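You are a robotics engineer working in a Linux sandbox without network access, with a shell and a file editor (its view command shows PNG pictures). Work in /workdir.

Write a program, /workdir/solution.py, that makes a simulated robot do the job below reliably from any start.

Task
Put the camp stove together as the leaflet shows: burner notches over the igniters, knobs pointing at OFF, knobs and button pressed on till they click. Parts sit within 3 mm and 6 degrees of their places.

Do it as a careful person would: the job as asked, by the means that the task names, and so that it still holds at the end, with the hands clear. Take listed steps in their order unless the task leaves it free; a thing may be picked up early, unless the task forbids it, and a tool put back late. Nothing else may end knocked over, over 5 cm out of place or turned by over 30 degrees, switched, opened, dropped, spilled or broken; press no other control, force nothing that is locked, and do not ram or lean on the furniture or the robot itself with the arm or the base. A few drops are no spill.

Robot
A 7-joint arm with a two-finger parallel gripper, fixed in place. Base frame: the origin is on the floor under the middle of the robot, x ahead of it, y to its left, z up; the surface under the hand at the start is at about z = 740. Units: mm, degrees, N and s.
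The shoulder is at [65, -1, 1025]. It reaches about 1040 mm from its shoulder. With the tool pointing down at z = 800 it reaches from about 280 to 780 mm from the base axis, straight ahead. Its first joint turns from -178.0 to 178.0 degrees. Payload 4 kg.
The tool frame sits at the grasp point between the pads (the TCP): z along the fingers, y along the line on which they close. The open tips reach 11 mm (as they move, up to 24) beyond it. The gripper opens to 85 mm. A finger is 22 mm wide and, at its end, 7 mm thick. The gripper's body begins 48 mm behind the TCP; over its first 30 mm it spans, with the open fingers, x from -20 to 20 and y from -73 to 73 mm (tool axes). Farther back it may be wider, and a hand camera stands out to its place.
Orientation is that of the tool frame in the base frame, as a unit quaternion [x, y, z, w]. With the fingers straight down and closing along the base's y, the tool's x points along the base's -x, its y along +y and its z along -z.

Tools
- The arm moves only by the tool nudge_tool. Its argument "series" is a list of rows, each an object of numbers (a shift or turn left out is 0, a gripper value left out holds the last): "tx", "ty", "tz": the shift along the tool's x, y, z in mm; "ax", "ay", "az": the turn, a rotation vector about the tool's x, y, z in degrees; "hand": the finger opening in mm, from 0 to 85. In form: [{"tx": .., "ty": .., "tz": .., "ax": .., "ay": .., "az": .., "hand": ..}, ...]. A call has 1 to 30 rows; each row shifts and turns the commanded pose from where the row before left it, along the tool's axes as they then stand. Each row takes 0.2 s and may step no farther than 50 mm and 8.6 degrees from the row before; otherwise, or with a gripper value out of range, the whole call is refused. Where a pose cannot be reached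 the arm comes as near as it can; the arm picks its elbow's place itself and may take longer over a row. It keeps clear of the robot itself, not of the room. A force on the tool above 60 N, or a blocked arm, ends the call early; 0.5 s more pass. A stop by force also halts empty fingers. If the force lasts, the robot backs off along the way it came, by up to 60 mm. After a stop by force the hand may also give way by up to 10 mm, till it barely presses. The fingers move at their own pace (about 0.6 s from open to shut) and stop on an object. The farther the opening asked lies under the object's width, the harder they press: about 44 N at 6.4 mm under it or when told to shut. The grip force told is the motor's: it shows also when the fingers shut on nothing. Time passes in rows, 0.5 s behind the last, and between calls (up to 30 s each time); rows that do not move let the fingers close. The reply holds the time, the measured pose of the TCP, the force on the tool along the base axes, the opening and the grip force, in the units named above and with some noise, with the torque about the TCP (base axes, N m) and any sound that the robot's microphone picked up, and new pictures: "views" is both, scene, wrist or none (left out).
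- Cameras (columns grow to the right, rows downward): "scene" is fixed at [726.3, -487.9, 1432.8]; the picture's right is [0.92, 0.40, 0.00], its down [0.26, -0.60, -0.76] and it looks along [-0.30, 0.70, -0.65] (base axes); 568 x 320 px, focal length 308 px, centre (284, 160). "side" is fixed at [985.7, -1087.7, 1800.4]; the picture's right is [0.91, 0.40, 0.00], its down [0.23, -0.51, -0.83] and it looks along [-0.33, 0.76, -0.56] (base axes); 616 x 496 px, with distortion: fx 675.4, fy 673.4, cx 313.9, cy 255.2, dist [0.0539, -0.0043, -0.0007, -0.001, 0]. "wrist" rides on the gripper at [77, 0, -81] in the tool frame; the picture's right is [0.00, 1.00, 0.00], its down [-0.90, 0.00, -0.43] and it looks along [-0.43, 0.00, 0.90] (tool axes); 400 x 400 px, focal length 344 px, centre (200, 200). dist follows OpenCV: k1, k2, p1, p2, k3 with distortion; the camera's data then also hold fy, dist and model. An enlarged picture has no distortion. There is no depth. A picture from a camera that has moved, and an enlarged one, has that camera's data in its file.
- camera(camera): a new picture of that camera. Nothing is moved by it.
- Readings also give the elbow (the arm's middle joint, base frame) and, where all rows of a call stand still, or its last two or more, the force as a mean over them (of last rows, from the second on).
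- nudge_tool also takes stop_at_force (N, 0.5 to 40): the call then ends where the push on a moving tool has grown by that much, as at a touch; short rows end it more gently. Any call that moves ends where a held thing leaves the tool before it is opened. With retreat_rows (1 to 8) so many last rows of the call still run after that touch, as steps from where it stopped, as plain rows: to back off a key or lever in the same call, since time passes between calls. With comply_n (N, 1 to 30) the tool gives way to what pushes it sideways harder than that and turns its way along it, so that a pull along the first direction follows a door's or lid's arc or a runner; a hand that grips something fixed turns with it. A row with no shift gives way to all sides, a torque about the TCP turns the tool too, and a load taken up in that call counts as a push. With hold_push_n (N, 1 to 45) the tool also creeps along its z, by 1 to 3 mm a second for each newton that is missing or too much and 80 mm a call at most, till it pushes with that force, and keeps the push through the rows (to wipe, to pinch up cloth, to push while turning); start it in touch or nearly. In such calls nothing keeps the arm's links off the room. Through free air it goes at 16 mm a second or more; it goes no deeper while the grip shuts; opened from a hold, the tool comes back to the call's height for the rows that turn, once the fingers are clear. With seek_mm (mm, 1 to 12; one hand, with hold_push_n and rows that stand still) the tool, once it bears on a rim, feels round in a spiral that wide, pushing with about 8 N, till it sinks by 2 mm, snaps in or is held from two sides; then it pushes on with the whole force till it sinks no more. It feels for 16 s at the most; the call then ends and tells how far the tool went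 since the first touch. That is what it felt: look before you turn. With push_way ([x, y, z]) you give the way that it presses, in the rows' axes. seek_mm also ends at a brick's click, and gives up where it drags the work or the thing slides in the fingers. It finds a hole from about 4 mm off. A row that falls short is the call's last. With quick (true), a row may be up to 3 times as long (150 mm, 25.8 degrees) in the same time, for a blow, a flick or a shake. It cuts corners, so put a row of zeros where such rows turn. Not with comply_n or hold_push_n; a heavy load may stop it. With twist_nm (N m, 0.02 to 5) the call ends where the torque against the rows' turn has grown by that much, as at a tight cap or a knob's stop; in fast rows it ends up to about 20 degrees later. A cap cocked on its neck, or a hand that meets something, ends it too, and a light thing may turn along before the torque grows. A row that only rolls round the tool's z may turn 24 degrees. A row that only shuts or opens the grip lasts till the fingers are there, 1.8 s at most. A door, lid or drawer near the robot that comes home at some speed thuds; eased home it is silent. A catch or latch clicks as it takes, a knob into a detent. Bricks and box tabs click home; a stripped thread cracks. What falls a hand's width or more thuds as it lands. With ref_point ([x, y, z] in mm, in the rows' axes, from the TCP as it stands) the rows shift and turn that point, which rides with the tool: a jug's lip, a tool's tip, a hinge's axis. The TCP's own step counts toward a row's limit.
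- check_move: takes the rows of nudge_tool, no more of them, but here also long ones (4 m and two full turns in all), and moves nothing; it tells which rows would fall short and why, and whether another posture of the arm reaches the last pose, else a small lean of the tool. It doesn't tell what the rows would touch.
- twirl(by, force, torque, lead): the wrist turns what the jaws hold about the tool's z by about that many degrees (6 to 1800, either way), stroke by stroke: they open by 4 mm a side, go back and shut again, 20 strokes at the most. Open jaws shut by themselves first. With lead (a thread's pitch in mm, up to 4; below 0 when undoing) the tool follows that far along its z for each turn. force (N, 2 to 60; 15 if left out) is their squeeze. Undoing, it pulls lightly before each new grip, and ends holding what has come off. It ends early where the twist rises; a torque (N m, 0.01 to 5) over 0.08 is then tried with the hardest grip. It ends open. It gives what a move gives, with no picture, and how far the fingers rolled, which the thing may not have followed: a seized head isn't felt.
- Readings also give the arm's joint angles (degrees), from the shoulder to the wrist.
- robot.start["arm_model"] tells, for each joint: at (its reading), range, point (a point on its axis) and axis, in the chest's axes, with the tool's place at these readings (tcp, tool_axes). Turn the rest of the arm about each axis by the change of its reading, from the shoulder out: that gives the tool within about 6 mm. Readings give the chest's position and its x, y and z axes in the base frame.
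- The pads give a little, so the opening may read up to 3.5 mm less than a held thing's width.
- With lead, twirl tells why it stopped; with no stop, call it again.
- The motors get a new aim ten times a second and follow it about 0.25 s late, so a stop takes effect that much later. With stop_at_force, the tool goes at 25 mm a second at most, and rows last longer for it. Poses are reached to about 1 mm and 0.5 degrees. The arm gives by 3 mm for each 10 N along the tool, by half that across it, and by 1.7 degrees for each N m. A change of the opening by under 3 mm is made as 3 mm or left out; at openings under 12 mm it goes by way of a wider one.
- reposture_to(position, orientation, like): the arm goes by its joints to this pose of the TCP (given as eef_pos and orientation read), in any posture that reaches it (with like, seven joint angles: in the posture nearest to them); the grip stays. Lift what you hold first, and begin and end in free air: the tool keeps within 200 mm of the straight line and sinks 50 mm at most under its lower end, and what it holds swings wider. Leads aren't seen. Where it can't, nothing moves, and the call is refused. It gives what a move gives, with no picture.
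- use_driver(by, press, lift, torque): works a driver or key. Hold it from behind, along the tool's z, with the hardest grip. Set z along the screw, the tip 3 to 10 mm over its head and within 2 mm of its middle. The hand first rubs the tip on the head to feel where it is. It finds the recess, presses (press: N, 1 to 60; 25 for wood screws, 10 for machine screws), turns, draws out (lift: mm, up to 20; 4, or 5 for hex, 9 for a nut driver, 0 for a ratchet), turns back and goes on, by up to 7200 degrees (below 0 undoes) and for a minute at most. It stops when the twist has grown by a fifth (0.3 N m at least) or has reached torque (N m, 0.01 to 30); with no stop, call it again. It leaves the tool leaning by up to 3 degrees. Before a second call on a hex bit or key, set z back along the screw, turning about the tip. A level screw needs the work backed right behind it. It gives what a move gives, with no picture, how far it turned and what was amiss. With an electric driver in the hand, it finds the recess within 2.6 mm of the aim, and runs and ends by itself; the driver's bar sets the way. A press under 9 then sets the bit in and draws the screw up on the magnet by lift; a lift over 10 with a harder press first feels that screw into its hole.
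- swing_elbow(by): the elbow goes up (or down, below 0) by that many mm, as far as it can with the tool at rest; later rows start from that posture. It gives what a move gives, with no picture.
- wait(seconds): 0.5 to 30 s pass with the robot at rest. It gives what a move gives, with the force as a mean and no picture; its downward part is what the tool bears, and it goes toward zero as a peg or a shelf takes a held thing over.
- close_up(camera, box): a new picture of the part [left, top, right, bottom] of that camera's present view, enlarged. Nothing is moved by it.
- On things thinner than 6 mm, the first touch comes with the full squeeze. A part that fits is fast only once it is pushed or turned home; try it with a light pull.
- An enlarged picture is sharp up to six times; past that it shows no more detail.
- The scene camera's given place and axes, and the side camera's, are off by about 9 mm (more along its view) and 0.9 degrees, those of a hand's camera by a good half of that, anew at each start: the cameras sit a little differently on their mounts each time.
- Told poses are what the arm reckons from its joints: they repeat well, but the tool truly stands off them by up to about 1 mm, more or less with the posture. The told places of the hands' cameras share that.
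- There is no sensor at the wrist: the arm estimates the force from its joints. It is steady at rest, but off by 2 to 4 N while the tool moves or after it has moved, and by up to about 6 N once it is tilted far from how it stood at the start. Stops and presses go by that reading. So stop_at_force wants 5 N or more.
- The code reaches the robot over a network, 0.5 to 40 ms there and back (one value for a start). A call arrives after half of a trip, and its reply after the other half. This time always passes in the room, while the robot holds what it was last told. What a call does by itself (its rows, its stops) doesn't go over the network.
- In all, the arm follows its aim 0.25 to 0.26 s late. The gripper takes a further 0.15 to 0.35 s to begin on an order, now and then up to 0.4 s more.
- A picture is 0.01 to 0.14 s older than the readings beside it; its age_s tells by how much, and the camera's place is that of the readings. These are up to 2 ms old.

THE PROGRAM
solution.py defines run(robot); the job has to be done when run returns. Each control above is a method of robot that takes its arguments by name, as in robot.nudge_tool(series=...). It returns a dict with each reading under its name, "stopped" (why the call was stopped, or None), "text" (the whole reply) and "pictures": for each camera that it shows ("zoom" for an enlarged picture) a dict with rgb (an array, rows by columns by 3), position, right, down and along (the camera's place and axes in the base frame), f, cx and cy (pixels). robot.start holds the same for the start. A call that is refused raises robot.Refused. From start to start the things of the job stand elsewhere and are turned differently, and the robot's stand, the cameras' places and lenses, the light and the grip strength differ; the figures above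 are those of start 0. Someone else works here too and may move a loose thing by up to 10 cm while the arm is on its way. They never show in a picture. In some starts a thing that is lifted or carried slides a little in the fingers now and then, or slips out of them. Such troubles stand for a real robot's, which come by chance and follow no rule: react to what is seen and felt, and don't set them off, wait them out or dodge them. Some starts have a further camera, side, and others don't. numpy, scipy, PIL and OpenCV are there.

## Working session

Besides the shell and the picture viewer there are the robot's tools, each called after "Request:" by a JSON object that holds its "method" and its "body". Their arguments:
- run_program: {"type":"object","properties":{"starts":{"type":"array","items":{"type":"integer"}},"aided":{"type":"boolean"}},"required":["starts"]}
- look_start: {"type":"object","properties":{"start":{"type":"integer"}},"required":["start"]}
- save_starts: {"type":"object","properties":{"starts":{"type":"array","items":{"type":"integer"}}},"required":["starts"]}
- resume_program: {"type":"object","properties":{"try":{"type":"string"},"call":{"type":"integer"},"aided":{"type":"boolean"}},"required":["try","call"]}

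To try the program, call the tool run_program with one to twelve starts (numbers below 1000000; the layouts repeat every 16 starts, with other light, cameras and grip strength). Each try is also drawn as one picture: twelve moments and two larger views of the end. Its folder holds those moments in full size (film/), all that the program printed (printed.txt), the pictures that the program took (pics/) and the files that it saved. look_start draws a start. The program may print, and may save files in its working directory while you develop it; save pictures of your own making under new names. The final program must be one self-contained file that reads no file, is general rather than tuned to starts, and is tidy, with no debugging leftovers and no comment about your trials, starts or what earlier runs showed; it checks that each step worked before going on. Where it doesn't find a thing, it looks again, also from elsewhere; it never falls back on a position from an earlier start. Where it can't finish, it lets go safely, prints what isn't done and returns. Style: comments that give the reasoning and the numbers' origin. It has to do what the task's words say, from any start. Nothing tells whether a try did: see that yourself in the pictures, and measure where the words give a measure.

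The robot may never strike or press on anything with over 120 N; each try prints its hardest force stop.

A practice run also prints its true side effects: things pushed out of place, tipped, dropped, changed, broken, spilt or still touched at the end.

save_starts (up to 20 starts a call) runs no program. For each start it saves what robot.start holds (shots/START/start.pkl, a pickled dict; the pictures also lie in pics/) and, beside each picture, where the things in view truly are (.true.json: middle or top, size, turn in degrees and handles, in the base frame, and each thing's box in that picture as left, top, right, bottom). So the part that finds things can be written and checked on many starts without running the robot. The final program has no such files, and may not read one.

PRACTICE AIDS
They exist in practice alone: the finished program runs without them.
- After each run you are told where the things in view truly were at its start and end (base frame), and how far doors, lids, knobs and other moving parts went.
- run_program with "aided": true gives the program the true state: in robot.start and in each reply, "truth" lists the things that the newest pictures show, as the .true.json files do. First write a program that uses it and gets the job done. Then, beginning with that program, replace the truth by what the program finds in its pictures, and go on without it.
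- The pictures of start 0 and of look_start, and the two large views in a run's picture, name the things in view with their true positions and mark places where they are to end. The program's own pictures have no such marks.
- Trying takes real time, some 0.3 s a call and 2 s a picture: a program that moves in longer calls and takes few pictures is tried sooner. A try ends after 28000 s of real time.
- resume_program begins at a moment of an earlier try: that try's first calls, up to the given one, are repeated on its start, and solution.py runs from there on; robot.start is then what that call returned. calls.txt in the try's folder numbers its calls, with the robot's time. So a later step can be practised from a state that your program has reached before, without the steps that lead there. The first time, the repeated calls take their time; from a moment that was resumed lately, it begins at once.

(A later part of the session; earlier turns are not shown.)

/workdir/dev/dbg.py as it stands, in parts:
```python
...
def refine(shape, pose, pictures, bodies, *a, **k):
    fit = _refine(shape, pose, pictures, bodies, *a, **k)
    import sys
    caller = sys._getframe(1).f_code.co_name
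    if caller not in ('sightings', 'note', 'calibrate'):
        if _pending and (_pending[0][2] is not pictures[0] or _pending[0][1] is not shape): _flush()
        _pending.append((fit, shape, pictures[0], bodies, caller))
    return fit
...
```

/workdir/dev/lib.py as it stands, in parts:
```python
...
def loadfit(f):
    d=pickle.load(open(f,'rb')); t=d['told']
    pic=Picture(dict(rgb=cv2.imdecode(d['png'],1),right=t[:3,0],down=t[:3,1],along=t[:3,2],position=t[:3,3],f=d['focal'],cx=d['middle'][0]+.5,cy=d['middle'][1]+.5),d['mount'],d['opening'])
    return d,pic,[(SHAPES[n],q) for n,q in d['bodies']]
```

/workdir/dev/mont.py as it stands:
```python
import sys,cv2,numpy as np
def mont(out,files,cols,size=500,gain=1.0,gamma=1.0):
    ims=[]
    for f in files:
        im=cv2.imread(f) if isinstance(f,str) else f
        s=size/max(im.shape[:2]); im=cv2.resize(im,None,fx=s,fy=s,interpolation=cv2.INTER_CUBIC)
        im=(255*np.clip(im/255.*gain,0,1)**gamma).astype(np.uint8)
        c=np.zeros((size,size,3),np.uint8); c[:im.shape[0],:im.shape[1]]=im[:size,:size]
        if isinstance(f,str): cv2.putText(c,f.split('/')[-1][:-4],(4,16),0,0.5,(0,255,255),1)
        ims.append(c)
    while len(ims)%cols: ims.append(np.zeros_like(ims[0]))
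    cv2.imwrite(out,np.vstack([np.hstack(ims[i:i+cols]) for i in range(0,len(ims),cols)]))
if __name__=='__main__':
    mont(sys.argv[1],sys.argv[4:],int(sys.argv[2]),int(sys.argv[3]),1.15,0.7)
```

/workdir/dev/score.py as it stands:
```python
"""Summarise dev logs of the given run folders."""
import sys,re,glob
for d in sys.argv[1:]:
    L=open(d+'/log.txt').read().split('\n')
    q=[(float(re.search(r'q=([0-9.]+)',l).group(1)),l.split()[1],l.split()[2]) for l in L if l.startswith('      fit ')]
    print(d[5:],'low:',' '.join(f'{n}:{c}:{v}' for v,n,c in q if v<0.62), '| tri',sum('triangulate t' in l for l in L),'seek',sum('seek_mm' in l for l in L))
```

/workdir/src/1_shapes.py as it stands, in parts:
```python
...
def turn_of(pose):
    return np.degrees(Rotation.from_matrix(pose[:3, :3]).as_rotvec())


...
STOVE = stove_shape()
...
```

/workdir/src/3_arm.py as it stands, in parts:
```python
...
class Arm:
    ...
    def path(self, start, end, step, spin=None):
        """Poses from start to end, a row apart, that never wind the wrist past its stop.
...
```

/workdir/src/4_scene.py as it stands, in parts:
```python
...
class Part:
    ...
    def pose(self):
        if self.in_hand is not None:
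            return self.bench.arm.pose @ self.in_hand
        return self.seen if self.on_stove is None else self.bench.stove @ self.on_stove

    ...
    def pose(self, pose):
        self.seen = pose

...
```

Request:
{"method": "run_program", "body": {"starts": [6,15,4,3,16,17,18,19,20,21,22,23]}}

```text
start 6: the program ran to its end; ended at 515 s after 326 calls; force stops 0; side effects: none; picture: runs/014_start6/film.png
truly, at the start (base frame, mm): camp stove middle [537.0, 358.0, 782.0], turned -45.0 degrees; large drip bowl middle [63.0, 484.0, 753.0], turned -136.0 degrees; large burner head middle [306.0, 278.0, 750.0], turned 107.0 degrees; large flame cap middle [166.0, 588.0, 746.0], turned 54.0 degrees; pan support middle [295.0, 681.0, 761.0], turned 42.0 degrees; small drip bowl middle [621.0, -16.0, 753.0], turned 141.0 degrees; small burner head middle [451.0, 176.0, 750.0], turned 156.0 degrees; small flame cap middle [499.0, 121.0, 746.0], turned -159.0 degrees; pan support middle [903.0, 61.0, 761.0], turned -47.0 degrees; stove knob middle [254.0, 439.0, 754.0], turned 132.0 degrees; stove knob middle [759.0, 102.0, 754.0], turned 115.0 degrees; igniter button middle [774.0, 11.0, 749.0], turned -152.0 degrees
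truly, at the end (base frame, mm): camp stove middle [537.0, 358.0, 782.0], turned -45.0 degrees; large drip bowl middle [483.0, 449.0, 807.0], turned -136.0 degrees; large burner head middle [482.0, 449.0, 820.0], turned -45.0 degrees; large flame cap middle [481.0, 449.0, 830.0], turned 54.0 degrees; pan support middle [482.0, 450.0, 831.0], turned 45.0 degrees; small drip bowl middle [629.0, 305.0, 807.0], turned 138.0 degrees; small burner head middle [629.0, 305.0, 820.0], turned -44.0 degrees; small flame cap middle [629.0, 304.0, 830.0], turned -160.0 degrees; pan support middle [629.0, 303.0, 831.0], turned -45.0 degrees; stove knob middle [389.0, 355.0, 827.0], turned -45.0 degrees; stove knob middle [535.0, 210.0, 827.0], turned -46.0 degrees; igniter button middle [462.0, 283.0, 822.0], turned -150.0 degrees
large flame cap, try 1: a move was stopped: stopped in row 6: the held thing left the tool; the commanded pose is now the measured one

start 15: the program ran to its end; ended at 471 s after 309 calls; force stops 0; side effects: none; picture: runs/014_start15/film.png
truly, at the start (base frame, mm): camp stove middle [592.0, 446.0, 782.0], turned -49.0 degrees; large drip bowl middle [125.0, 664.0, 753.0], turned -138.0 degrees; large burner head middle [399.0, 316.0, 750.0], turned 145.0 degrees; large flame cap middle [270.0, 442.0, 746.0], turned -55.0 degrees; pan support middle [350.0, 748.0, 761.0], turned 143.0 degrees; small drip bowl middle [716.0, -12.0, 753.0], turned -10.0 degrees; small burner head middle [449.0, 250.0, 750.0], turned -18.0 degrees; small flame cap middle [676.0, 137.0, 746.0], turned -20.0 degrees; pan support middle [907.0, 162.0, 761.0], turned 45.0 degrees; stove knob middle [302.0, 575.0, 754.0], turned -146.0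 degrees; stove knob middle [740.0, 183.0, 754.0], turned -93.0 degrees; igniter button middle [813.0, 91.0, 749.0], turned -65.0 degrees
truly, at the end (base frame, mm): camp stove middle [592.0, 447.0, 782.0], turned -49.0 degrees; large drip bowl middle [545.0, 543.0, 807.0], turned -141.0 degrees; large burner head middle [544.0, 542.0, 820.0], turned -49.0 degrees; large flame cap middle [545.0, 541.0, 830.0], turned 1.0 degrees; pan support middle [545.0, 542.0, 831.0], turned 131.0 degrees; small drip bowl middle [679.0, 386.0, 807.0], turned -15.0 degrees; small burner head middle [680.0, 386.0, 820.0], turned -49.0 degrees; small flame cap middle [680.0, 387.0, 830.0], turned -24.0 degrees; pan support middle [679.0, 386.0, 831.0], turned 41.0 degrees; stove knob middle [444.0, 454.0, 827.0], turned -49.0 degrees; stove knob middle [580.0, 299.0, 827.0], turned -48.0 degrees; igniter button middle [512.0, 376.0, 822.0], turned -66.0 degrees

start 4: the program ran to its end; ended at 479 s after 314 calls; force stops 0; side effects: none; picture: runs/014_start4/film.png
truly, at the start (base frame, mm): camp stove middle [600.0, 427.0, 782.0], turned -39.0 degrees; large drip bowl middle [93.0, 614.0, 753.0], turned 134.0 degrees; large burner head middle [291.0, 366.0, 750.0], turned 136.0 degrees; large flame cap middle [266.0, 581.0, 746.0], turned 74.0 degrees; pan support middle [340.0, 737.0, 761.0], turned -48.0 degrees; small drip bowl middle [682.0, 0.0, 753.0], turned 133.0 degrees; small burner head middle [537.0, 91.0, 750.0], turned 23.0 degrees; small flame cap middle [444.0, 237.0, 746.0], turned 116.0 degrees; pan support middle [881.0, 202.0, 761.0], turned 136.0 degrees; stove knob middle [195.0, 690.0, 754.0], turned 108.0 degrees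; stove knob middle [753.0, 99.0, 754.0], turned -86.0 degrees; igniter button middle [808.0, -52.0, 749.0], turned -59.0 degrees
truly, at the end (base frame, mm): camp stove middle [600.0, 427.0, 782.0], turned -39.0 degrees; large drip bowl middle [535.0, 512.0, 807.0], turned 140.0 degrees; large burner head middle [536.0, 512.0, 820.0], turned -39.0 degrees; large flame cap middle [536.0, 512.0, 830.0], turned 80.0 degrees; pan support middle [536.0, 511.0, 831.0], turned -39.0 degrees; small drip bowl middle [698.0, 384.0, 807.0], turned 139.0 degrees; small burner head middle [697.0, 383.0, 820.0], turned -39.0 degrees; small flame cap middle [698.0, 384.0, 830.0], turned 62.0 degrees; pan support middle [697.0, 383.0, 831.0], turned 141.0 degrees; stove knob middle [453.0, 408.0, 827.0], turned -40.0 degrees; stove knob middle [614.0, 280.0, 827.0], turned -39.0 degrees; igniter button middle [534.0, 344.0, 822.0], turned -53.0 degrees

start 3: the program ran to its end; ended at 473 s after 311 calls; force stops 0; side effects: none; picture: runs/014_start3/film.png
truly, at the start (base frame, mm): camp stove middle [494.0, 423.0, 782.0], turned -45.0 degrees; large drip bowl middle [55.0, 620.0, 753.0], turned 8.0 degrees; large burner head middle [195.0, 401.0, 750.0], turned -29.0 degrees; large flame cap middle [167.0, 518.0, 746.0], turned -57.0 degrees; pan support middle [321.0, 724.0, 761.0], turned 152.0 degrees; small drip bowl middle [626.0, 16.0, 753.0], turned 52.0 degrees; small burner head middle [523.0, 84.0, 750.0], turned 115.0 degrees; small flame cap middle [286.0, 353.0, 746.0], turned 167.0 degrees; pan support middle [781.0, 237.0, 761.0], turned -33.0 degrees; stove knob middle [254.0, 548.0, 754.0], turned -56.0 degrees; stove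 knob middle [632.0, 177.0, 754.0], turned -87.0 degrees; igniter button middle [823.0, -12.0, 749.0], turned 117.0 degrees
truly, at the end (base frame, mm): camp stove middle [494.0, 423.0, 782.0], turned -45.0 degrees; large drip bowl middle [439.0, 515.0, 807.0], turned 8.0 degrees; large burner head middle [440.0, 515.0, 820.0], turned -46.0 degrees; large flame cap middle [440.0, 515.0, 830.0], turned -57.0 degrees; pan support middle [440.0, 515.0, 831.0], turned 135.0 degrees; small drip bowl middle [586.0, 370.0, 807.0], turned 53.0 degrees; small burner head middle [586.0, 369.0, 820.0], turned -45.0 degrees; small flame cap middle [585.0, 369.0, 830.0], turned 167.0 degrees; pan support middle [586.0, 369.0, 831.0], turned -45.0 degrees; stove knob middle [346.0, 421.0, 827.0], turned -46.0 degrees; stove knob middle [491.0, 275.0, 827.0], turned -44.0 degrees; igniter button middle [419.0, 348.0, 822.0], turned 118.0 degrees

start 16: the program ran to its end; ended at 508 s after 330 calls; force stops 0; side effects: none; picture: runs/014_start16/film.png
truly, at the start (base frame, mm): camp stove middle [468.0, 401.0, 782.0], turned -43.0 degrees; large drip bowl middle [-22.0, 587.0, 753.0], turned -127.0 degrees; large burner head middle [122.0, 431.0, 750.0], turned 39.0 degrees; large flame cap middle [181.0, 358.0, 746.0], turned -8.0 degrees; pan support middle [276.0, 686.0, 761.0], turned 38.0 degrees; small drip bowl middle [629.0, -50.0, 753.0], turned -90.0 degrees; small burner head middle [343.0, 195.0, 750.0], turned -105.0 degrees; small flame cap middle [461.0, 94.0, 746.0], turned -56.0 degrees; pan support middle [746.0, 202.0, 761.0], turned -33.0 degrees; stove knob middle [193.0, 547.0, 754.0], turned -177.0 degrees; stove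 knob middle [596.0, 88.0, 754.0], turned -132.0 degrees; igniter button middle [831.0, 45.0, 749.0], turned 158.0 degrees
truly, at the end (base frame, mm): camp stove middle [468.0, 401.0, 782.0], turned -43.0 degrees; large drip bowl middle [411.0, 492.0, 807.0], turned -125.0 degrees; large burner head middle [412.0, 492.0, 820.0], turned -43.0 degrees; large flame cap middle [412.0, 492.0, 830.0], turned -6.0 degrees; pan support middle [412.0, 492.0, 831.0], turned 47.0 degrees; small drip bowl middle [561.0, 350.0, 807.0], turned -90.0 degrees; small burner head middle [561.0, 350.0, 820.0], turned -43.0 degrees; small flame cap middle [562.0, 350.0, 830.0], turned -54.0 degrees; pan support middle [562.0, 350.0, 831.0], turned -44.0 degrees; stove knob middle [320.0, 395.0, 827.0], turned -42.0 degrees; stove knob middle [470.0, 253.0, 827.0], turned -42.0 degrees; igniter button middle [395.0, 324.0, 822.0], turned 147.0 degrees
igniter button, try 1: a move was stopped: stopped in row 9: the held thing left the tool; the commanded pose is now the measured one

start 17: the program ran to its end; ended at 539 s after 339 calls; force stops 0; side effects: none; picture: runs/014_start17/film.png
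truly, at the start (base frame, mm): camp stove middle [410.0, 497.0, 782.0], turned -47.0 degrees; large drip bowl middle [-117.0, 651.0, 753.0], turned -137.0 degrees; large burner head middle [166.0, 426.0, 750.0], turned -163.0 degrees; large flame cap middle [45.0, 500.0, 746.0], turned 110.0 degrees; pan support middle [147.0, 761.0, 761.0], turned -57.0 degrees; small drip bowl middle [508.0, 54.0, 753.0], turned -86.0 degrees; small burner head middle [737.0, 66.0, 750.0], turned -19.0 degrees; small flame cap middle [410.0, 224.0, 746.0], turned 147.0 degrees; pan support middle [704.0, 271.0, 761.0], turned -35.0 degrees; stove knob middle [37.0, 644.0, 754.0], turned 68.0 degrees; stove knob middle [521.0, 213.0, 754.0], turned 148.0 degrees; igniter button middle [614.0, -30.0, 749.0], turned -1.0 degrees
truly, at the end (base frame, mm): camp stove middle [410.0, 497.0, 782.0], turned -47.0 degrees; large drip bowl middle [359.0, 591.0, 807.0], turned -139.0 degrees; large burner head middle [359.0, 591.0, 820.0], turned -51.0 degrees; large flame cap middle [359.0, 591.0, 830.0], turned 109.0 degrees; pan support middle [359.0, 591.0, 831.0], turned -47.0 degrees; small drip bowl middle [499.0, 440.0, 807.0], turned -87.0 degrees; small burner head middle [500.0, 441.0, 820.0], turned -47.0 degrees; small flame cap middle [500.0, 441.0, 830.0], turned 145.0 degrees; pan support middle [499.0, 441.0, 831.0], turned -47.0 degrees; stove knob middle [261.0, 500.0, 827.0], turned -46.0 degrees; stove knob middle [402.0, 349.0, 827.0], turned -49.0 degrees; igniter button middle [332.0, 425.0, 822.0], turned -49.0 degrees
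igniter button, try 1: a move was stopped: stopped in row 6: the held thing left the tool; the commanded pose is now the measured one

start 18: the program ran to its end; ended at 543 s after 353 calls; force stops 0; side effects: none; picture: runs/014_start18/film.png
truly, at the start (base frame, mm): camp stove middle [435.0, 445.0, 782.0], turned -50.0 degrees; large drip bowl middle [-51.0, 625.0, 753.0], turned 152.0 degrees; large burner head middle [91.0, 451.0, 750.0], turned 36.0 degrees; large flame cap middle [185.0, 577.0, 746.0], turned -42.0 degrees; pan support middle [164.0, 777.0, 761.0], turned 49.0 degrees; small drip bowl middle [597.0, -17.0, 753.0], turned -49.0 degrees; small burner head middle [433.0, 146.0, 750.0], turned -17.0 degrees; small flame cap middle [320.0, 228.0, 746.0], turned 180.0 degrees; pan support middle [754.0, 206.0, 761.0], turned 21.0 degrees; stove knob middle [93.0, 556.0, 754.0], turned -13.0 degrees; stove knob middle [679.0, 44.0, 754.0], turned -44.0 degrees; igniter button middle [720.0, -29.0, 749.0], turned 48.0 degrees
truly, at the end (base frame, mm): camp stove middle [435.0, 445.0, 782.0], turned -50.0 degrees; large drip bowl middle [389.0, 542.0, 807.0], turned 146.0 degrees; large burner head middle [389.0, 541.0, 820.0], turned -50.0 degrees; large flame cap middle [388.0, 541.0, 830.0], turned -44.0 degrees; pan support middle [389.0, 541.0, 831.0], turned 40.0 degrees; small drip bowl middle [522.0, 384.0, 807.0], turned -55.0 degrees; small burner head middle [522.0, 384.0, 820.0], turned -50.0 degrees; small flame cap middle [522.0, 383.0, 830.0], turned 170.0 degrees; pan support middle [522.0, 383.0, 831.0], turned 40.0 degrees; stove knob middle [287.0, 456.0, 827.0], turned -50.0 degrees;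 stove knob middle [419.0, 298.0, 827.0], turned -50.0 degrees; igniter button middle [353.0, 377.0, 822.0], turned 46.0 degrees
large drip bowl, try 1: it was no longer where it had been seen
small flame cap, try 1: a move was stopped: stopped in row 4: the held thing left the tool; the commanded pose is now the measured one
small flame cap, try 2: a move was stopped: stopped in row 7: the held thing left the tool; the commanded pose is now the measured one

start 19: the program ran to its end; ended at 530 s after 342 calls; force stops 0; side effects: none; picture: runs/014_start19/film.png
truly, at the start (base frame, mm): camp stove middle [494.0, 423.0, 782.0], turned -45.0 degrees; large drip bowl middle [55.0, 620.0, 753.0], turned 8.0 degrees; large burner head middle [195.0, 401.0, 750.0], turned -29.0 degrees; large flame cap middle [167.0, 518.0, 746.0], turned -57.0 degrees; pan support middle [321.0, 724.0, 761.0], turned 152.0 degrees; small drip bowl middle [626.0, 16.0, 753.0], turned 52.0 degrees; small burner head middle [523.0, 84.0, 750.0], turned 115.0 degrees; small flame cap middle [286.0, 353.0, 746.0], turned 167.0 degrees; pan support middle [781.0, 237.0, 761.0], turned -33.0 degrees; stove knob middle [254.0, 548.0, 754.0], turned -56.0 degrees; stove knob middle [632.0, 177.0, 754.0], turned -87.0 degrees; igniter button middle [823.0, -12.0, 749.0], turned 117.0 degrees
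truly, at the end (base frame, mm): camp stove middle [494.0, 423.0, 782.0], turned -45.0 degrees; large drip bowl middle [440.0, 515.0, 807.0], turned 7.0 degrees; large burner head middle [439.0, 515.0, 820.0], turned -45.0 degrees; large flame cap middle [440.0, 515.0, 830.0], turned -56.0 degrees; pan support middle [440.0, 515.0, 831.0], turned 135.0 degrees; small drip bowl middle [585.0, 370.0, 807.0], turned 51.0 degrees; small burner head middle [586.0, 369.0, 820.0], turned -45.0 degrees; small flame cap middle [585.0, 370.0, 830.0], turned 167.0 degrees; pan support middle [585.0, 370.0, 831.0], turned -45.0 degrees; stove knob middle [346.0, 421.0, 827.0], turned -45.0 degrees; stove knob middle [491.0, 275.0, 827.0], turned -43.0 degrees; igniter button middle [419.0, 348.0, 822.0], turned 118.0 degrees
large burner head, try 1: a move was stopped: stopped in row 4: the held thing left the tool; the commanded pose is now the measured one
small burner head, try 1: a move was stopped: stopped in row 3: the held thing left the tool; the commanded pose is now the measured one

start 20: the program ran to its end; ended at 50 s after 22 calls; force stops 1, the hardest at 65 N; side effects: none; picture: runs/014_start20/film.png
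truly, at the start (base frame, mm): camp stove middle [600.0, 427.0, 782.0], turned -39.0 degrees; large drip bowl middle [93.0, 614.0, 753.0], turned 134.0 degrees; large burner head middle [291.0, 366.0, 750.0], turned 136.0 degrees; large flame cap middle [266.0, 581.0, 746.0], turned 74.0 degrees; pan support middle [340.0, 737.0, 761.0], turned -48.0 degrees; small drip bowl middle [682.0, 0.0, 753.0], turned 133.0 degrees; small burner head middle [537.0, 91.0, 750.0], turned 23.0 degrees; small flame cap middle [444.0, 237.0, 746.0], turned 116.0 degrees; pan support middle [881.0, 202.0, 761.0], turned 136.0 degrees; stove knob middle [196.0, 690.0, 754.0], turned 108.0 degrees; stove knob middle [753.0, 98.0, 754.0], turned -86.0 degrees; igniter button middle [808.0, -52.0, 749.0], turned -59.0 degrees
truly, at the end (base frame, mm): camp stove middle [600.0, 427.0, 782.0], turned -39.0 degrees; large drip bowl middle [93.0, 614.0, 753.0], turned 134.0 degrees; large burner head middle [291.0, 366.0, 750.0], turned 136.0 degrees; large flame cap middle [266.0, 581.0, 746.0], turned 74.0 degrees; pan support middle [340.0, 737.0, 761.0], turned -48.0 degrees; small drip bowl middle [682.0, 0.0, 753.0], turned 133.0 degrees; small burner head middle [537.0, 91.0, 750.0], turned 23.0 degrees; small flame cap middle [444.0, 237.0, 746.0], turned 116.0 degrees; pan support middle [881.0, 202.0, 761.0], turned 136.0 degrees; stove knob middle [196.0, 690.0, 754.0], turned 108.0 degrees; stove knob middle [753.0, 98.0, 754.0], turned -86.0 degrees; igniter button middle [808.0, -52.0, 749.0], turned -59.0 degrees
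NOT DONE a move was stopped: stopped in row 11: the force on the tool passed its limit at 65 N (the readings are from after the stop); the commanded pose is now the measured one

start 21: the program ran to its end; ended at 481 s after 315 calls; force stops 0; side effects: none; picture: runs/014_start21/film.png
truly, at the start (base frame, mm): camp stove middle [542.0, -53.0, 782.0], turned -89.0 degrees; large drip bowl middle [412.0, 435.0, 753.0], turned 3.0 degrees; large burner head middle [368.0, 231.0, 750.0], turned -106.0 degrees; large flame cap middle [343.0, 64.0, 746.0], turned 100.0 degrees; pan support middle [628.0, 293.0, 761.0], turned -109.0 degrees; small drip bowl middle [356.0, -495.0, 753.0], turned -115.0 degrees; small burner head middle [340.0, -151.0, 750.0], turned -30.0 degrees; small flame cap middle [334.0, -65.0, 746.0], turned 19.0 degrees; pan support middle [616.0, -430.0, 761.0], turned -83.0 degrees; stove knob middle [474.0, 223.0, 754.0], turned -51.0 degrees; stove knob middle [452.0, -344.0, 754.0], turned -127.0 degrees; igniter button middle [490.0, -490.0, 749.0], turned -177.0 degrees
truly, at the end (base frame, mm): camp stove middle [542.0, -53.0, 782.0], turned -89.0 degrees; large drip bowl middle [567.0, 51.0, 807.0], turned 4.0 degrees; large burner head middle [568.0, 51.0, 820.0], turned -90.0 degrees; large flame cap middle [568.0, 50.0, 830.0], turned 100.0 degrees; pan support middle [568.0, 51.0, 831.0], turned -89.0 degrees; small drip bowl middle [570.0, -155.0, 807.0], turned -114.0 degrees; small burner head middle [570.0, -156.0, 820.0], turned -89.0 degrees; small flame cap middle [570.0, -156.0, 830.0], turned 20.0 degrees; pan support middle [570.0, -156.0, 831.0], turned -89.0 degrees; stove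 knob middle [434.0, 49.0, 827.0], turned -90.0 degrees; stove knob middle [437.0, -157.0, 827.0], turned -87.0 degrees; igniter button middle [435.0, -54.0, 822.0], turned -177.0 degrees

start 22: the program ran to its end; ended at 477 s after 314 calls; force stops 0; side effects: none; picture: runs/014_start22/film.png
truly, at the start (base frame, mm): camp stove middle [537.0, 358.0, 782.0], turned -45.0 degrees; large drip bowl middle [63.0, 484.0, 753.0], turned -136.0 degrees; large burner head middle [306.0, 278.0, 750.0], turned 107.0 degrees; large flame cap middle [166.0, 588.0, 746.0], turned 54.0 degrees; pan support middle [295.0, 681.0, 761.0], turned 42.0 degrees; small drip bowl middle [621.0, -17.0, 753.0], turned 141.0 degrees; small burner head middle [451.0, 176.0, 750.0], turned 156.0 degrees; small flame cap middle [499.0, 121.0, 746.0], turned -159.0 degrees; pan support middle [903.0, 60.0, 761.0], turned -47.0 degrees; stove knob middle [254.0, 439.0, 754.0], turned 132.0 degrees; stove knob middle [759.0, 102.0, 754.0], turned 115.0 degrees; igniter button middle [774.0, 10.0, 749.0], turned -152.0 degrees
truly, at the end (base frame, mm): camp stove middle [537.0, 358.0, 782.0], turned -45.0 degrees; large drip bowl middle [483.0, 450.0, 807.0], turned -136.0 degrees; large burner head middle [482.0, 450.0, 820.0], turned -45.0 degrees; large flame cap middle [483.0, 450.0, 830.0], turned 54.0 degrees; pan support middle [483.0, 450.0, 831.0], turned 45.0 degrees; small drip bowl middle [629.0, 305.0, 807.0], turned 141.0 degrees; small burner head middle [629.0, 305.0, 820.0], turned -45.0 degrees; small flame cap middle [628.0, 304.0, 830.0], turned -159.0 degrees; pan support middle [629.0, 305.0, 831.0], turned -45.0 degrees; stove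 knob middle [389.0, 355.0, 827.0], turned -45.0 degrees; stove knob middle [535.0, 210.0, 827.0], turned -43.0 degrees; igniter button middle [462.0, 282.0, 822.0], turned -151.0 degrees

start 23: the program ran to its end; ended at 23 s after 9 calls; force stops 0; side effects: none; picture: runs/014_start23/film.png
truly, at the start (base frame, mm): camp stove middle [490.0, 491.0, 782.0], turned -46.0 degrees; large drip bowl middle [76.0, 679.0, 753.0], turned -41.0 degrees; large burner head middle [152.0, 499.0, 750.0], turned 156.0 degrees; large flame cap middle [260.0, 375.0, 746.0], turned 24.0 degrees; pan support middle [275.0, 761.0, 761.0], turned -54.0 degrees; small drip bowl middle [580.0, 58.0, 753.0], turned -25.0 degrees; small burner head middle [494.0, 140.0, 750.0], turned 85.0 degrees; small flame cap middle [391.0, 283.0, 746.0], turned -100.0 degrees; pan support middle [791.0, 260.0, 761.0], turned -54.0 degrees; stove knob middle [209.0, 602.0, 754.0], turned 117.0 degrees; stove knob middle [604.0, 193.0, 754.0], turned -111.0 degrees; igniter button middle [834.0, 98.0, 749.0], turned 37.0 degrees
truly, at the end (base frame, mm): camp stove middle [490.0, 491.0, 782.0], turned -46.0 degrees; large drip bowl middle [76.0, 679.0, 753.0], turned -41.0 degrees; large burner head middle [152.0, 499.0, 750.0], turned 156.0 degrees; large flame cap middle [260.0, 375.0, 746.0], turned 24.0 degrees; pan support middle [275.0, 761.0, 761.0], turned -54.0 degrees; small drip bowl middle [580.0, 58.0, 753.0], turned -25.0 degrees; small burner head middle [494.0, 140.0, 750.0], turned 85.0 degrees; small flame cap middle [391.0, 283.0, 746.0], turned -100.0 degrees; pan support middle [791.0, 260.0, 761.0], turned -54.0 degrees; stove knob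 middle [209.0, 602.0, 754.0], turned 117.0 degrees; stove knob middle [604.0, 193.0, 754.0], turned -111.0 degrees; igniter button middle [834.0, 98.0, 749.0], turned 37.0 degrees; stove leaflet middle [565.0, 885.0, 873.0], turned -51.0 degrees
NOT DONE the views of the stove do not agree
```

```bash
cd /workdir; cut -c1-260 runs/014_start20/log.txt; cut -c1-200 runs/014_start20/calls.txt | tail -8; echo; cut -c1-260 runs/014_start23/log.txt; b=runs/014_start23; python3 dev/mont.py /tmp/m.png 4 420 $b/fit_*.jpg; python3 dev/score.py runs/014_*
```

```text
      fit 1 fit_stove q=0.33 n=1195 (0.33) spread=[0.18 0.21 0.56 0.1  0.09 0.08]
      nudge t=8.9 {} pos=[574.2, 370.6, 1135.0] F=[-1.1, -1.0, 1.0] w=85.3 gf=0.1 stopped=None [] 
      fit 2 fit_stove q=0.28 n=1180 (0.28) spread=[0.21 0.23 0.68 0.1  0.1  0.1 ]
      nudge t=10.7 {} pos=[554.4, 390.8, 1135.1] F=[-1.4, -0.8, -0.6] w=85.3 gf=0.0 stopped=None [] 
      fit 3 fit_stove q=0.30 n=1197 (0.30) spread=[0.19 0.22 0.58 0.1  0.09 0.09]
      fit 4 fit_stove q=0.07 n=1090 (0.07) spread=[0.46 0.43 0.98 0.1  0.1  0.19]
      fit 5 fit_stove q=0.14 n=748 (0.14) spread=[0.36 0.53 0.94 0.1  0.1  0.25]
      nudge t=27.5 {} pos=[550.4, -206.0, 1135.2] F=[-1.0, -0.3, 1.5] w=85.3 gf=0.0 stopped=None [] 
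      nudge t=44.0 {} pos=[100.0, 297.5, 1133.0] F=[-0.5, -1.2, 0.6] w=85.3 gf=0.0 stopped=None [('out of reach, approached as far as the arm can', "row 21 (row 21: the arm would meet the robot's body; short by 6.0 mm and 0.0 degrees)")] clock: 44.0
eef_pos: [100.0, 297.5, 1133.0]
orientation: [0.882, 0.42, 0.194, -0.091]
ft_force: [-0.5, -1.2, 0.6]
moment: [0.17, -0.28, -0.08]
gripper_width: 85.3
gripper_force: 0.0
joint angles: [30.3, -24.7, -40.2, 107.3, -7.7, 68.6, -18.9]
elbow: [-92.2, -97.1, 1405.0]
out of reach, approached as
      nudge t=44.8 {} pos=[99.0, 298.2, 1133.1] F=[-0.6, -0.9, -1.2] w=85.3 gf=0.2 stopped=None [('out of reach, approached as far as the arm can', "row 1 (row 1: the arm would meet the robot's body; short by 4.0 mm and 1.0 degrees)")] clock: 44.8
eef_pos: [99.0, 298.2, 1133.1]
orientation: [0.88, 0.424, 0.192, -0.092]
ft_force: [-0.6, -0.9, -1.2]
moment: [0.13, -0.38, -0.01]
gripper_width: 85.3
gripper_force: 0.2
joint angles: [30.7, -24.6, -40.1, 107.3, -7.8, 68.5, -18.5]
elbow: [-90.0, -97.1, 1406.1]
out of reach, approached as
      nudge t=50.4 {} pos=[-234.3, 477.6, 1130.4] F=[-0.9, -5.0, -0.1] w=85.3 gf=0.1 stopped=stopped in row 11: the force on the tool passed its limit at 65 N (the readings are from after the stop); the  [('stops so far', '1, the hardest at 65 N'), ('stopped i
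        move travel 1104 miss [-55.23  22.63 -21.15] [0.73 0.25 6.03]
  !! prepare t=50.4: a move was stopped: stopped in row 11: the force on the tool passed its limit at 65 N (the readings are from after the stop); the commanded pose is now the measured one
cpu 5.908070827
15 27.5 s nudge_tool
16 31.0 s reposture_to
17 31.1 s camera
18 38.1 s nudge_tool
19 44.0 s nudge_tool
20 44.8 s nudge_tool
21 47.7 s nudge_tool
22 50.4 s nudge_tool

      fit 1 fit_stove q=0.59 n=1198 (0.59) spread=[0.15 0.16 0.4  0.1  0.09 0.06]
      fit 2 fit_stove q=0.69 n=1032 (0.69) spread=[0.13 0.14 0.19 0.08 0.06 0.05]
      fit 3 fit_stove q=0.74 n=881 (0.74) spread=[0.1  0.12 0.18 0.09 0.08 0.04]
      fit 4 fit_stove q=0.66 n=1023 (0.66) spread=[0.12 0.14 0.19 0.08 0.07 0.05]
  !! prepare t=23.1: the views of the stove do not agree
cpu 3.818188428
014_start15 low:  | tri 0 seek 0
014_start16 low:  | tri 0 seek 1
014_start17 low:  | tri 0 seek 1
014_start18 low: 6:inspect:0.16 60:inspect:0.55 | tri 0 seek 1
014_start19 low:  | tri 0 seek 0
014_start20 low: 1:fit_stove:0.33 2:fit_stove:0.28 3:fit_stove:0.3 4:fit_stove:0.07 5:fit_stove:0.14 | tri 0 seek 0
014_start21 low:  | tri 0 seek 1
014_start22 low:  | tri 0 seek 1
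014_start23 low: 1:fit_stove:0.59 | tri 0 seek 0
014_start3 low:  | tri 0 seek 0
014_start4 low:  | tri 0 seek 0
014_start6 low: 8:fit_stove:0.59 18:measure_held:0.59 24:fit_stove:0.52 42:fit_stove:0.57 | tri 0 seek 0
```

View /workdir/runs/014_start20/film.png

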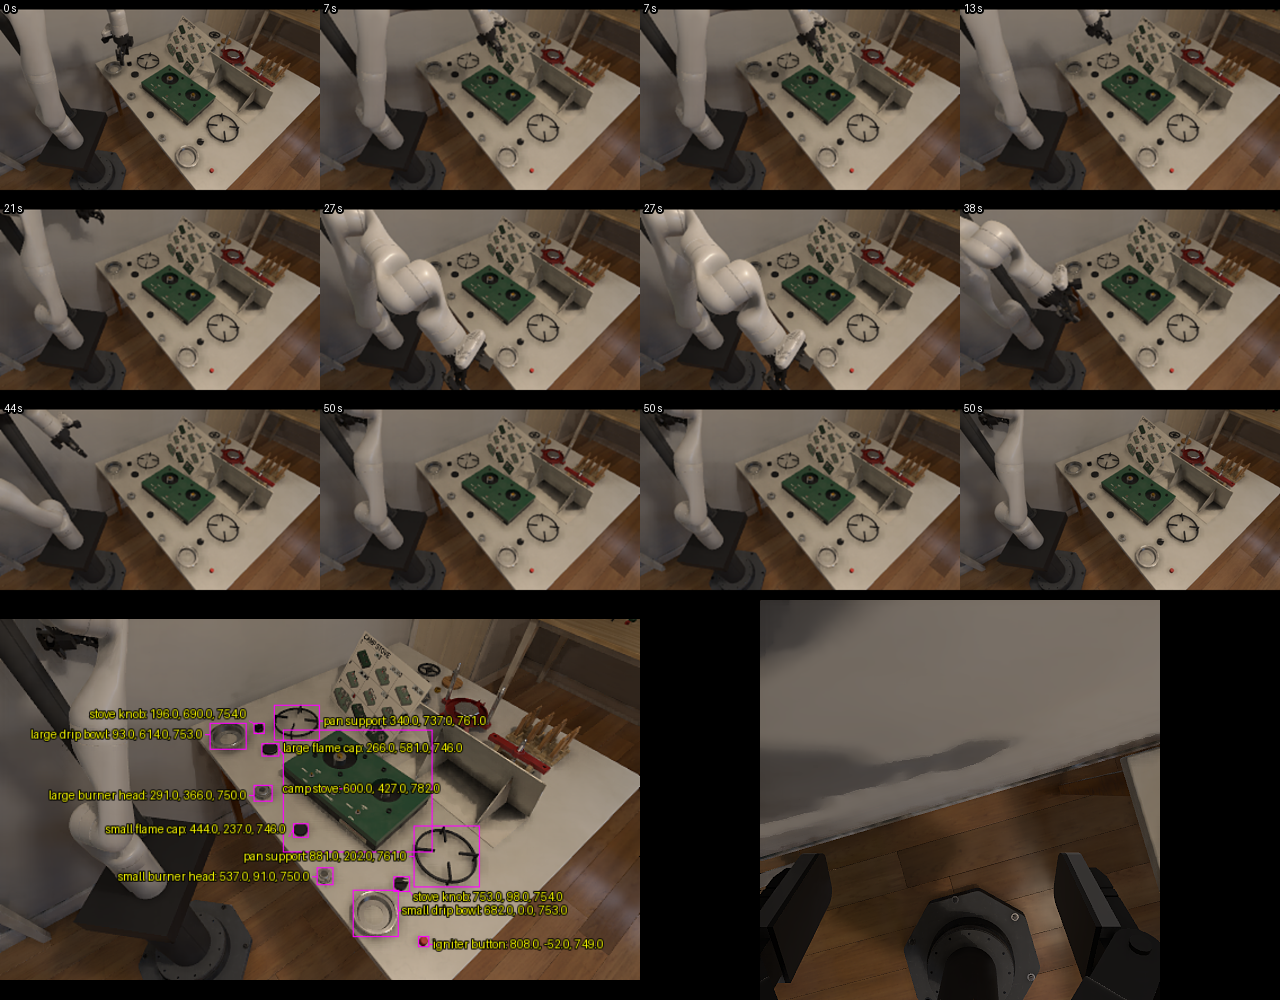

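View /tmp/m.png

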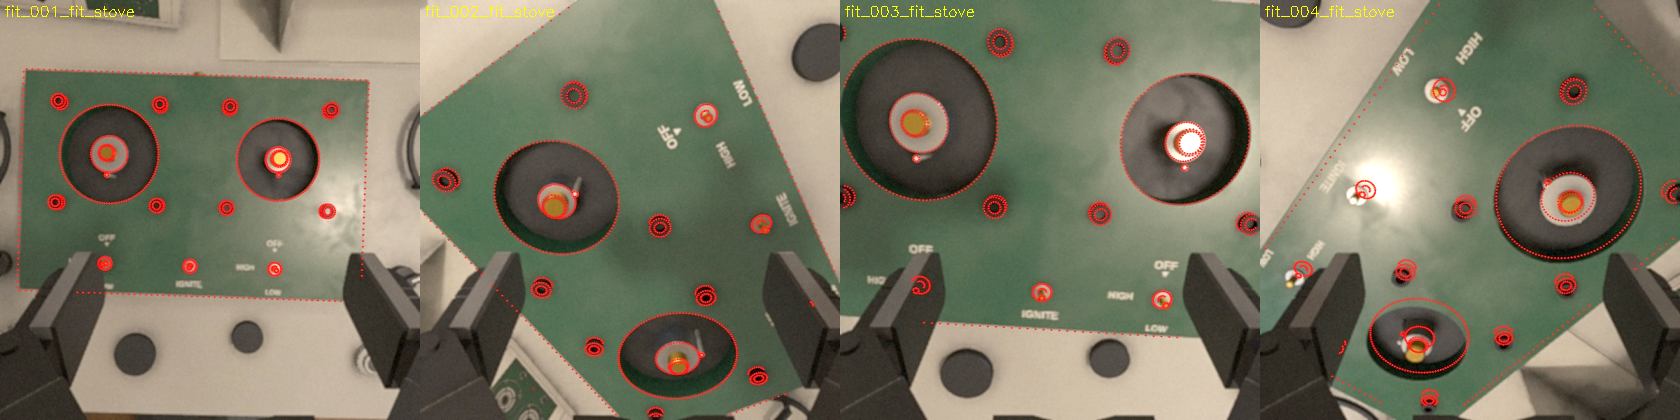

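```bash
cd /workdir; cat > dev/q4.py <<'EOF'
import sys; sys.path.insert(0,'/workdir/dev')
from lib import *
np.set_printoptions(precision=2,suppress=True,linewidth=200)
for r,ns in (('014_start20',(1,2,3)),('014_start23',(1,2,3,4)),('014_start6',(1,2,3,4))):
    for n in ns:
        d,pic,b=loadfit(f'/workdir/runs/{r}/fit_{n:03d}.pkl'); pic.mount=np.eye(4)
        f=refine(STOVE,d['pose'],[pic],[],(20,20,20,2,2,3),(6,4,2.5,1.5,1,.6,.6))
        print(r,n,round(d['quality'],2),round(f.quality,2),f.pose[:3,3],turn_of(f.pose),d['mount'][:3,3])
EOF
python3 dev/q4.py; grep -h "prepare t" runs/01[234]*/log.txt | sed 's/.*mount//' | sort -u | head -40
```

```text
014_start20 1 0.33 0.89 [592.89 425.51 724.24] [ -0.36  -0.13 -38.48] [0. 0. 0.]
014_start20 2 0.28 0.9 [592.88 425.59 724.  ] [ -0.31  -0.04 -38.5 ] [0. 0. 0.]
014_start20 3 0.3 0.9 [592.97 425.27 724.2 ] [ -0.35  -0.15 -38.49] [0. 0. 0.]
014_start23 1 0.59 0.81 [496.95 487.26 726.48] [  0.11  -0.46 -45.8 ] [0. 0. 0.]
014_start23 2 0.69 0.74 [478.51 478.76 724.15] [ -0.82   0.04 -45.65] [0. 0. 0.]
014_start23 3 0.74 0.78 [493.92 485.57 726.28] [  0.2   -0.62 -45.68] [0. 0. 0.]
014_start23 4 0.66 0.73 [480.37 491.75 724.75] [ -0.14   0.64 -45.67] [ -2.47   5.95 -12.28]
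014_start6 1 0.84 0.85 [525.24 348.77 741.03] [  0.09   0.24 -44.62] [0. 0. 0.]
014_start6 2 0.75 0.79 [531.2  354.58 742.94] [ -0.42  -0.41 -44.79] [0. 0. 0.]
014_start6 3 0.81 0.83 [528.1  349.78 743.95] [  0.37   0.08 -44.78] [0. 0. 0.]
014_start6 4 0.74 0.78 [534.47 349.3  743.7 ] [ -0.81   0.32 -44.82] [-1.08 -4.43  1.6 ]
  !! prepare t=23.1: the views of the stove do not agree
  !! prepare t=50.4: a move was stopped: stopped in row 11: the force on the tool passed its limit at 65 N (the readings are from after the stop); the commanded pose is now the measured one
 [ 0.23  2.89 -6.69] [ 0.59 -0.53  0.2 ] parts 11
 [ 0.72  1.88 -2.98] [ 0.6  -0.33  0.18] parts 11
 [ 0.89  5.49 -3.32] [-0.04  0.38  0.51] parts 12
 [ 0.94 -4.11 -0.92] [-0.23  0.01 -0.03] parts 11
 [ 0.95 -1.24 12.02] [0.13 0.22 0.09] parts 11
 [ 1.   -0.85 -3.81] [-0.06 -0.32 -0.12] parts 11
 [ 1.61  3.06 -2.71] [ 0.37  0.1  -0.08] parts 11
 [ 2.15  5.77 -0.24] [0.11 0.69 0.03] parts 11
 [ 2.7   4.81 -4.26] [ 0.51 -0.18 -0.2 ] parts 11
 [ 2.86  5.83 -0.07] [0.12 0.6  0.21] parts 11
 [ 3.54  5.87 10.13] [ 0.04 -0.35  0.22] parts 11
 [ 5.5   0.88 -5.01] [-0.31 -0.14  0.22] parts 11
 [-0.24 -3.    2.87] [-0.37  0.12  0.14] parts 11
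 [-0.26 -0.31 -2.98] [ 0.86 -0.35  0.11] parts 11
 [-0.67  3.93 -2.65] [ 0.28 -0.51 -0.43] parts 11
 [-1.08 -4.43  1.6 ] [0.15 0.28 0.62] parts 11
 [-1.16 -5.5  10.53] [0.1  0.03 0.35] parts 11
 [-1.34 -5.93 10.63] [0.08 0.07 0.52] parts 11
 [-1.36 -5.13  1.85] [0.06 0.29 0.31] parts 11
 [-2.99 -4.    4.59] [ 0.31 -0.28 -0.08] parts 11
 [-3.42  1.48 -1.3 ] [ 0.29 -0.16  0.32] parts 11
 [-4.33  6.21  1.12] [-0.24  0.    0.29] parts 11
 [0.91 5.9  8.93] [ 0.   -0.04  0.2 ] parts 11
 [3.38 5.24 6.54] [-0.11 -0.42  0.5 ] parts 11
 [3.4  5.01 6.51] [-0.16 -0.42  0.52] parts 11
 [5.39 0.33 6.29] [-0.32 -0.38 -0.27] parts 11
```

Request:
{"method": "save_starts", "body": {"starts": [100,101,102,103,104,105,106,107,108,109,110,111,112,113,114,115,116,117,20,23]}}

```text
shots/100: start.pkl, pics/000_scene.true.json, pics/000_wrist.true.json, pics/000_side.true.json
shots/101: start.pkl, pics/000_scene.true.json, pics/000_wrist.true.json, pics/000_side.true.json
shots/102: start.pkl, pics/000_scene.true.json, pics/000_wrist.true.json, pics/000_side.true.json
shots/103: start.pkl, pics/000_scene.true.json, pics/000_wrist.true.json, pics/000_side.true.json
shots/104: start.pkl, pics/000_scene.true.json, pics/000_wrist.true.json, pics/000_side.true.json
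shots/105: start.pkl, pics/000_scene.true.json, pics/000_wrist.true.json, pics/000_side.true.json
shots/106: start.pkl, pics/000_scene.true.json, pics/000_wrist.true.json, pics/000_side.true.json
shots/107: start.pkl, pics/000_scene.true.json, pics/000_wrist.true.json, pics/000_side.true.json
shots/108: start.pkl, pics/000_scene.true.json, pics/000_wrist.true.json, pics/000_side.true.json
shots/109: start.pkl, pics/000_scene.true.json, pics/000_wrist.true.json, pics/000_side.true.json
shots/110: start.pkl, pics/000_scene.true.json, pics/000_wrist.true.json, pics/000_side.true.json
shots/111: start.pkl, pics/000_scene.true.json, pics/000_wrist.true.json, pics/000_side.true.json
shots/112: start.pkl, pics/000_scene.true.json, pics/000_wrist.true.json, pics/000_side.true.json
shots/113: start.pkl, pics/000_scene.true.json, pics/000_wrist.true.json, pics/000_side.true.json
shots/114: start.pkl, pics/000_scene.true.json, pics/000_wrist.true.json, pics/000_side.true.json
shots/115: start.pkl, pics/000_scene.true.json, pics/000_wrist.true.json, pics/000_side.true.json
shots/116: start.pkl, pics/000_scene.true.json, pics/000_wrist.true.json, pics/000_side.true.json
shots/117: start.pkl, pics/000_scene.true.json, pics/000_wrist.true.json, pics/000_side.true.json
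shots/20: start.pkl, pics/000_scene.true.json, pics/000_wrist.true.json, pics/000_side.true.json
shots/23: start.pkl, pics/000_scene.true.json, pics/000_wrist.true.json, pics/000_side.true.json
```

Request:
{"method": "save_starts", "body": {"starts": [120,121,122,123,124,125,126,127,128,129,130,131,132,133,134,135,136,137,138,139]}}

```text
shots/120: start.pkl, pics/000_scene.true.json, pics/000_wrist.true.json, pics/000_side.true.json
shots/121: start.pkl, pics/000_scene.true.json, pics/000_wrist.true.json, pics/000_side.true.json
shots/122: start.pkl, pics/000_scene.true.json, pics/000_wrist.true.json, pics/000_side.true.json
shots/123: start.pkl, pics/000_scene.true.json, pics/000_wrist.true.json, pics/000_side.true.json
shots/124: start.pkl, pics/000_scene.true.json, pics/000_wrist.true.json, pics/000_side.true.json
shots/125: start.pkl, pics/000_scene.true.json, pics/000_wrist.true.json, pics/000_side.true.json
shots/126: start.pkl, pics/000_scene.true.json, pics/000_wrist.true.json, pics/000_side.true.json
shots/127: start.pkl, pics/000_scene.true.json, pics/000_wrist.true.json, pics/000_side.true.json
shots/128: start.pkl, pics/000_scene.true.json, pics/000_wrist.true.json, pics/000_side.true.json
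shots/129: start.pkl, pics/000_scene.true.json, pics/000_wrist.true.json, pics/000_side.true.json
shots/130: start.pkl, pics/000_scene.true.json, pics/000_wrist.true.json, pics/000_side.true.json
shots/131: start.pkl, pics/000_scene.true.json, pics/000_wrist.true.json, pics/000_side.true.json
shots/132: start.pkl, pics/000_scene.true.json, pics/000_wrist.true.json, pics/000_side.true.json
shots/133: start.pkl, pics/000_scene.true.json, pics/000_wrist.true.json, pics/000_side.true.json
shots/134: start.pkl, pics/000_scene.true.json, pics/000_wrist.true.json, pics/000_side.true.json
shots/135: start.pkl, pics/000_scene.true.json, pics/000_wrist.true.json, pics/000_side.true.json
shots/136: start.pkl, pics/000_scene.true.json, pics/000_wrist.true.json, pics/000_side.true.json
shots/137: start.pkl, pics/000_scene.true.json, pics/000_wrist.true.json, pics/000_side.true.json
shots/138: start.pkl, pics/000_scene.true.json, pics/000_wrist.true.json, pics/000_side.true.json
shots/139: start.pkl, pics/000_scene.true.json, pics/000_wrist.true.json, pics/000_side.true.json
```

Request:
{"method": "save_starts", "body": {"starts": [140,141,142,143,144,145,146,147,148,149,150,151,152,153,154,155,156,157,158,159]}}

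```text
shots/140: start.pkl, pics/000_scene.true.json, pics/000_wrist.true.json, pics/000_side.true.json
shots/141: start.pkl, pics/000_scene.true.json, pics/000_wrist.true.json, pics/000_side.true.json
shots/142: start.pkl, pics/000_scene.true.json, pics/000_wrist.true.json, pics/000_side.true.json
shots/143: start.pkl, pics/000_scene.true.json, pics/000_wrist.true.json, pics/000_side.true.json
shots/144: start.pkl, pics/000_scene.true.json, pics/000_wrist.true.json, pics/000_side.true.json
shots/145: start.pkl, pics/000_scene.true.json, pics/000_wrist.true.json, pics/000_side.true.json
shots/146: start.pkl, pics/000_scene.true.json, pics/000_wrist.true.json, pics/000_side.true.json
shots/147: start.pkl, pics/000_scene.true.json, pics/000_wrist.true.json, pics/000_side.true.json
shots/148: start.pkl, pics/000_scene.true.json, pics/000_wrist.true.json, pics/000_side.true.json
shots/149: start.pkl, pics/000_scene.true.json, pics/000_wrist.true.json, pics/000_side.true.json
shots/150: start.pkl, pics/000_scene.true.json, pics/000_wrist.true.json, pics/000_side.true.json
shots/151: start.pkl, pics/000_scene.true.json, pics/000_wrist.true.json, pics/000_side.true.json
shots/152: start.pkl, pics/000_scene.true.json, pics/000_wrist.true.json, pics/000_side.true.json
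shots/153: start.pkl, pics/000_scene.true.json, pics/000_wrist.true.json, pics/000_side.true.json
shots/154: start.pkl, pics/000_scene.true.json, pics/000_wrist.true.json, pics/000_side.true.json
shots/155: start.pkl, pics/000_scene.true.json, pics/000_wrist.true.json, pics/000_side.true.json
shots/156: start.pkl, pics/000_scene.true.json, pics/000_wrist.true.json, pics/000_side.true.json
shots/157: start.pkl, pics/000_scene.true.json, pics/000_wrist.true.json, pics/000_side.true.json
shots/158: start.pkl, pics/000_scene.true.json, pics/000_wrist.true.json, pics/000_side.true.json
shots/159: start.pkl, pics/000_scene.true.json, pics/000_wrist.true.json, pics/000_side.true.json
```

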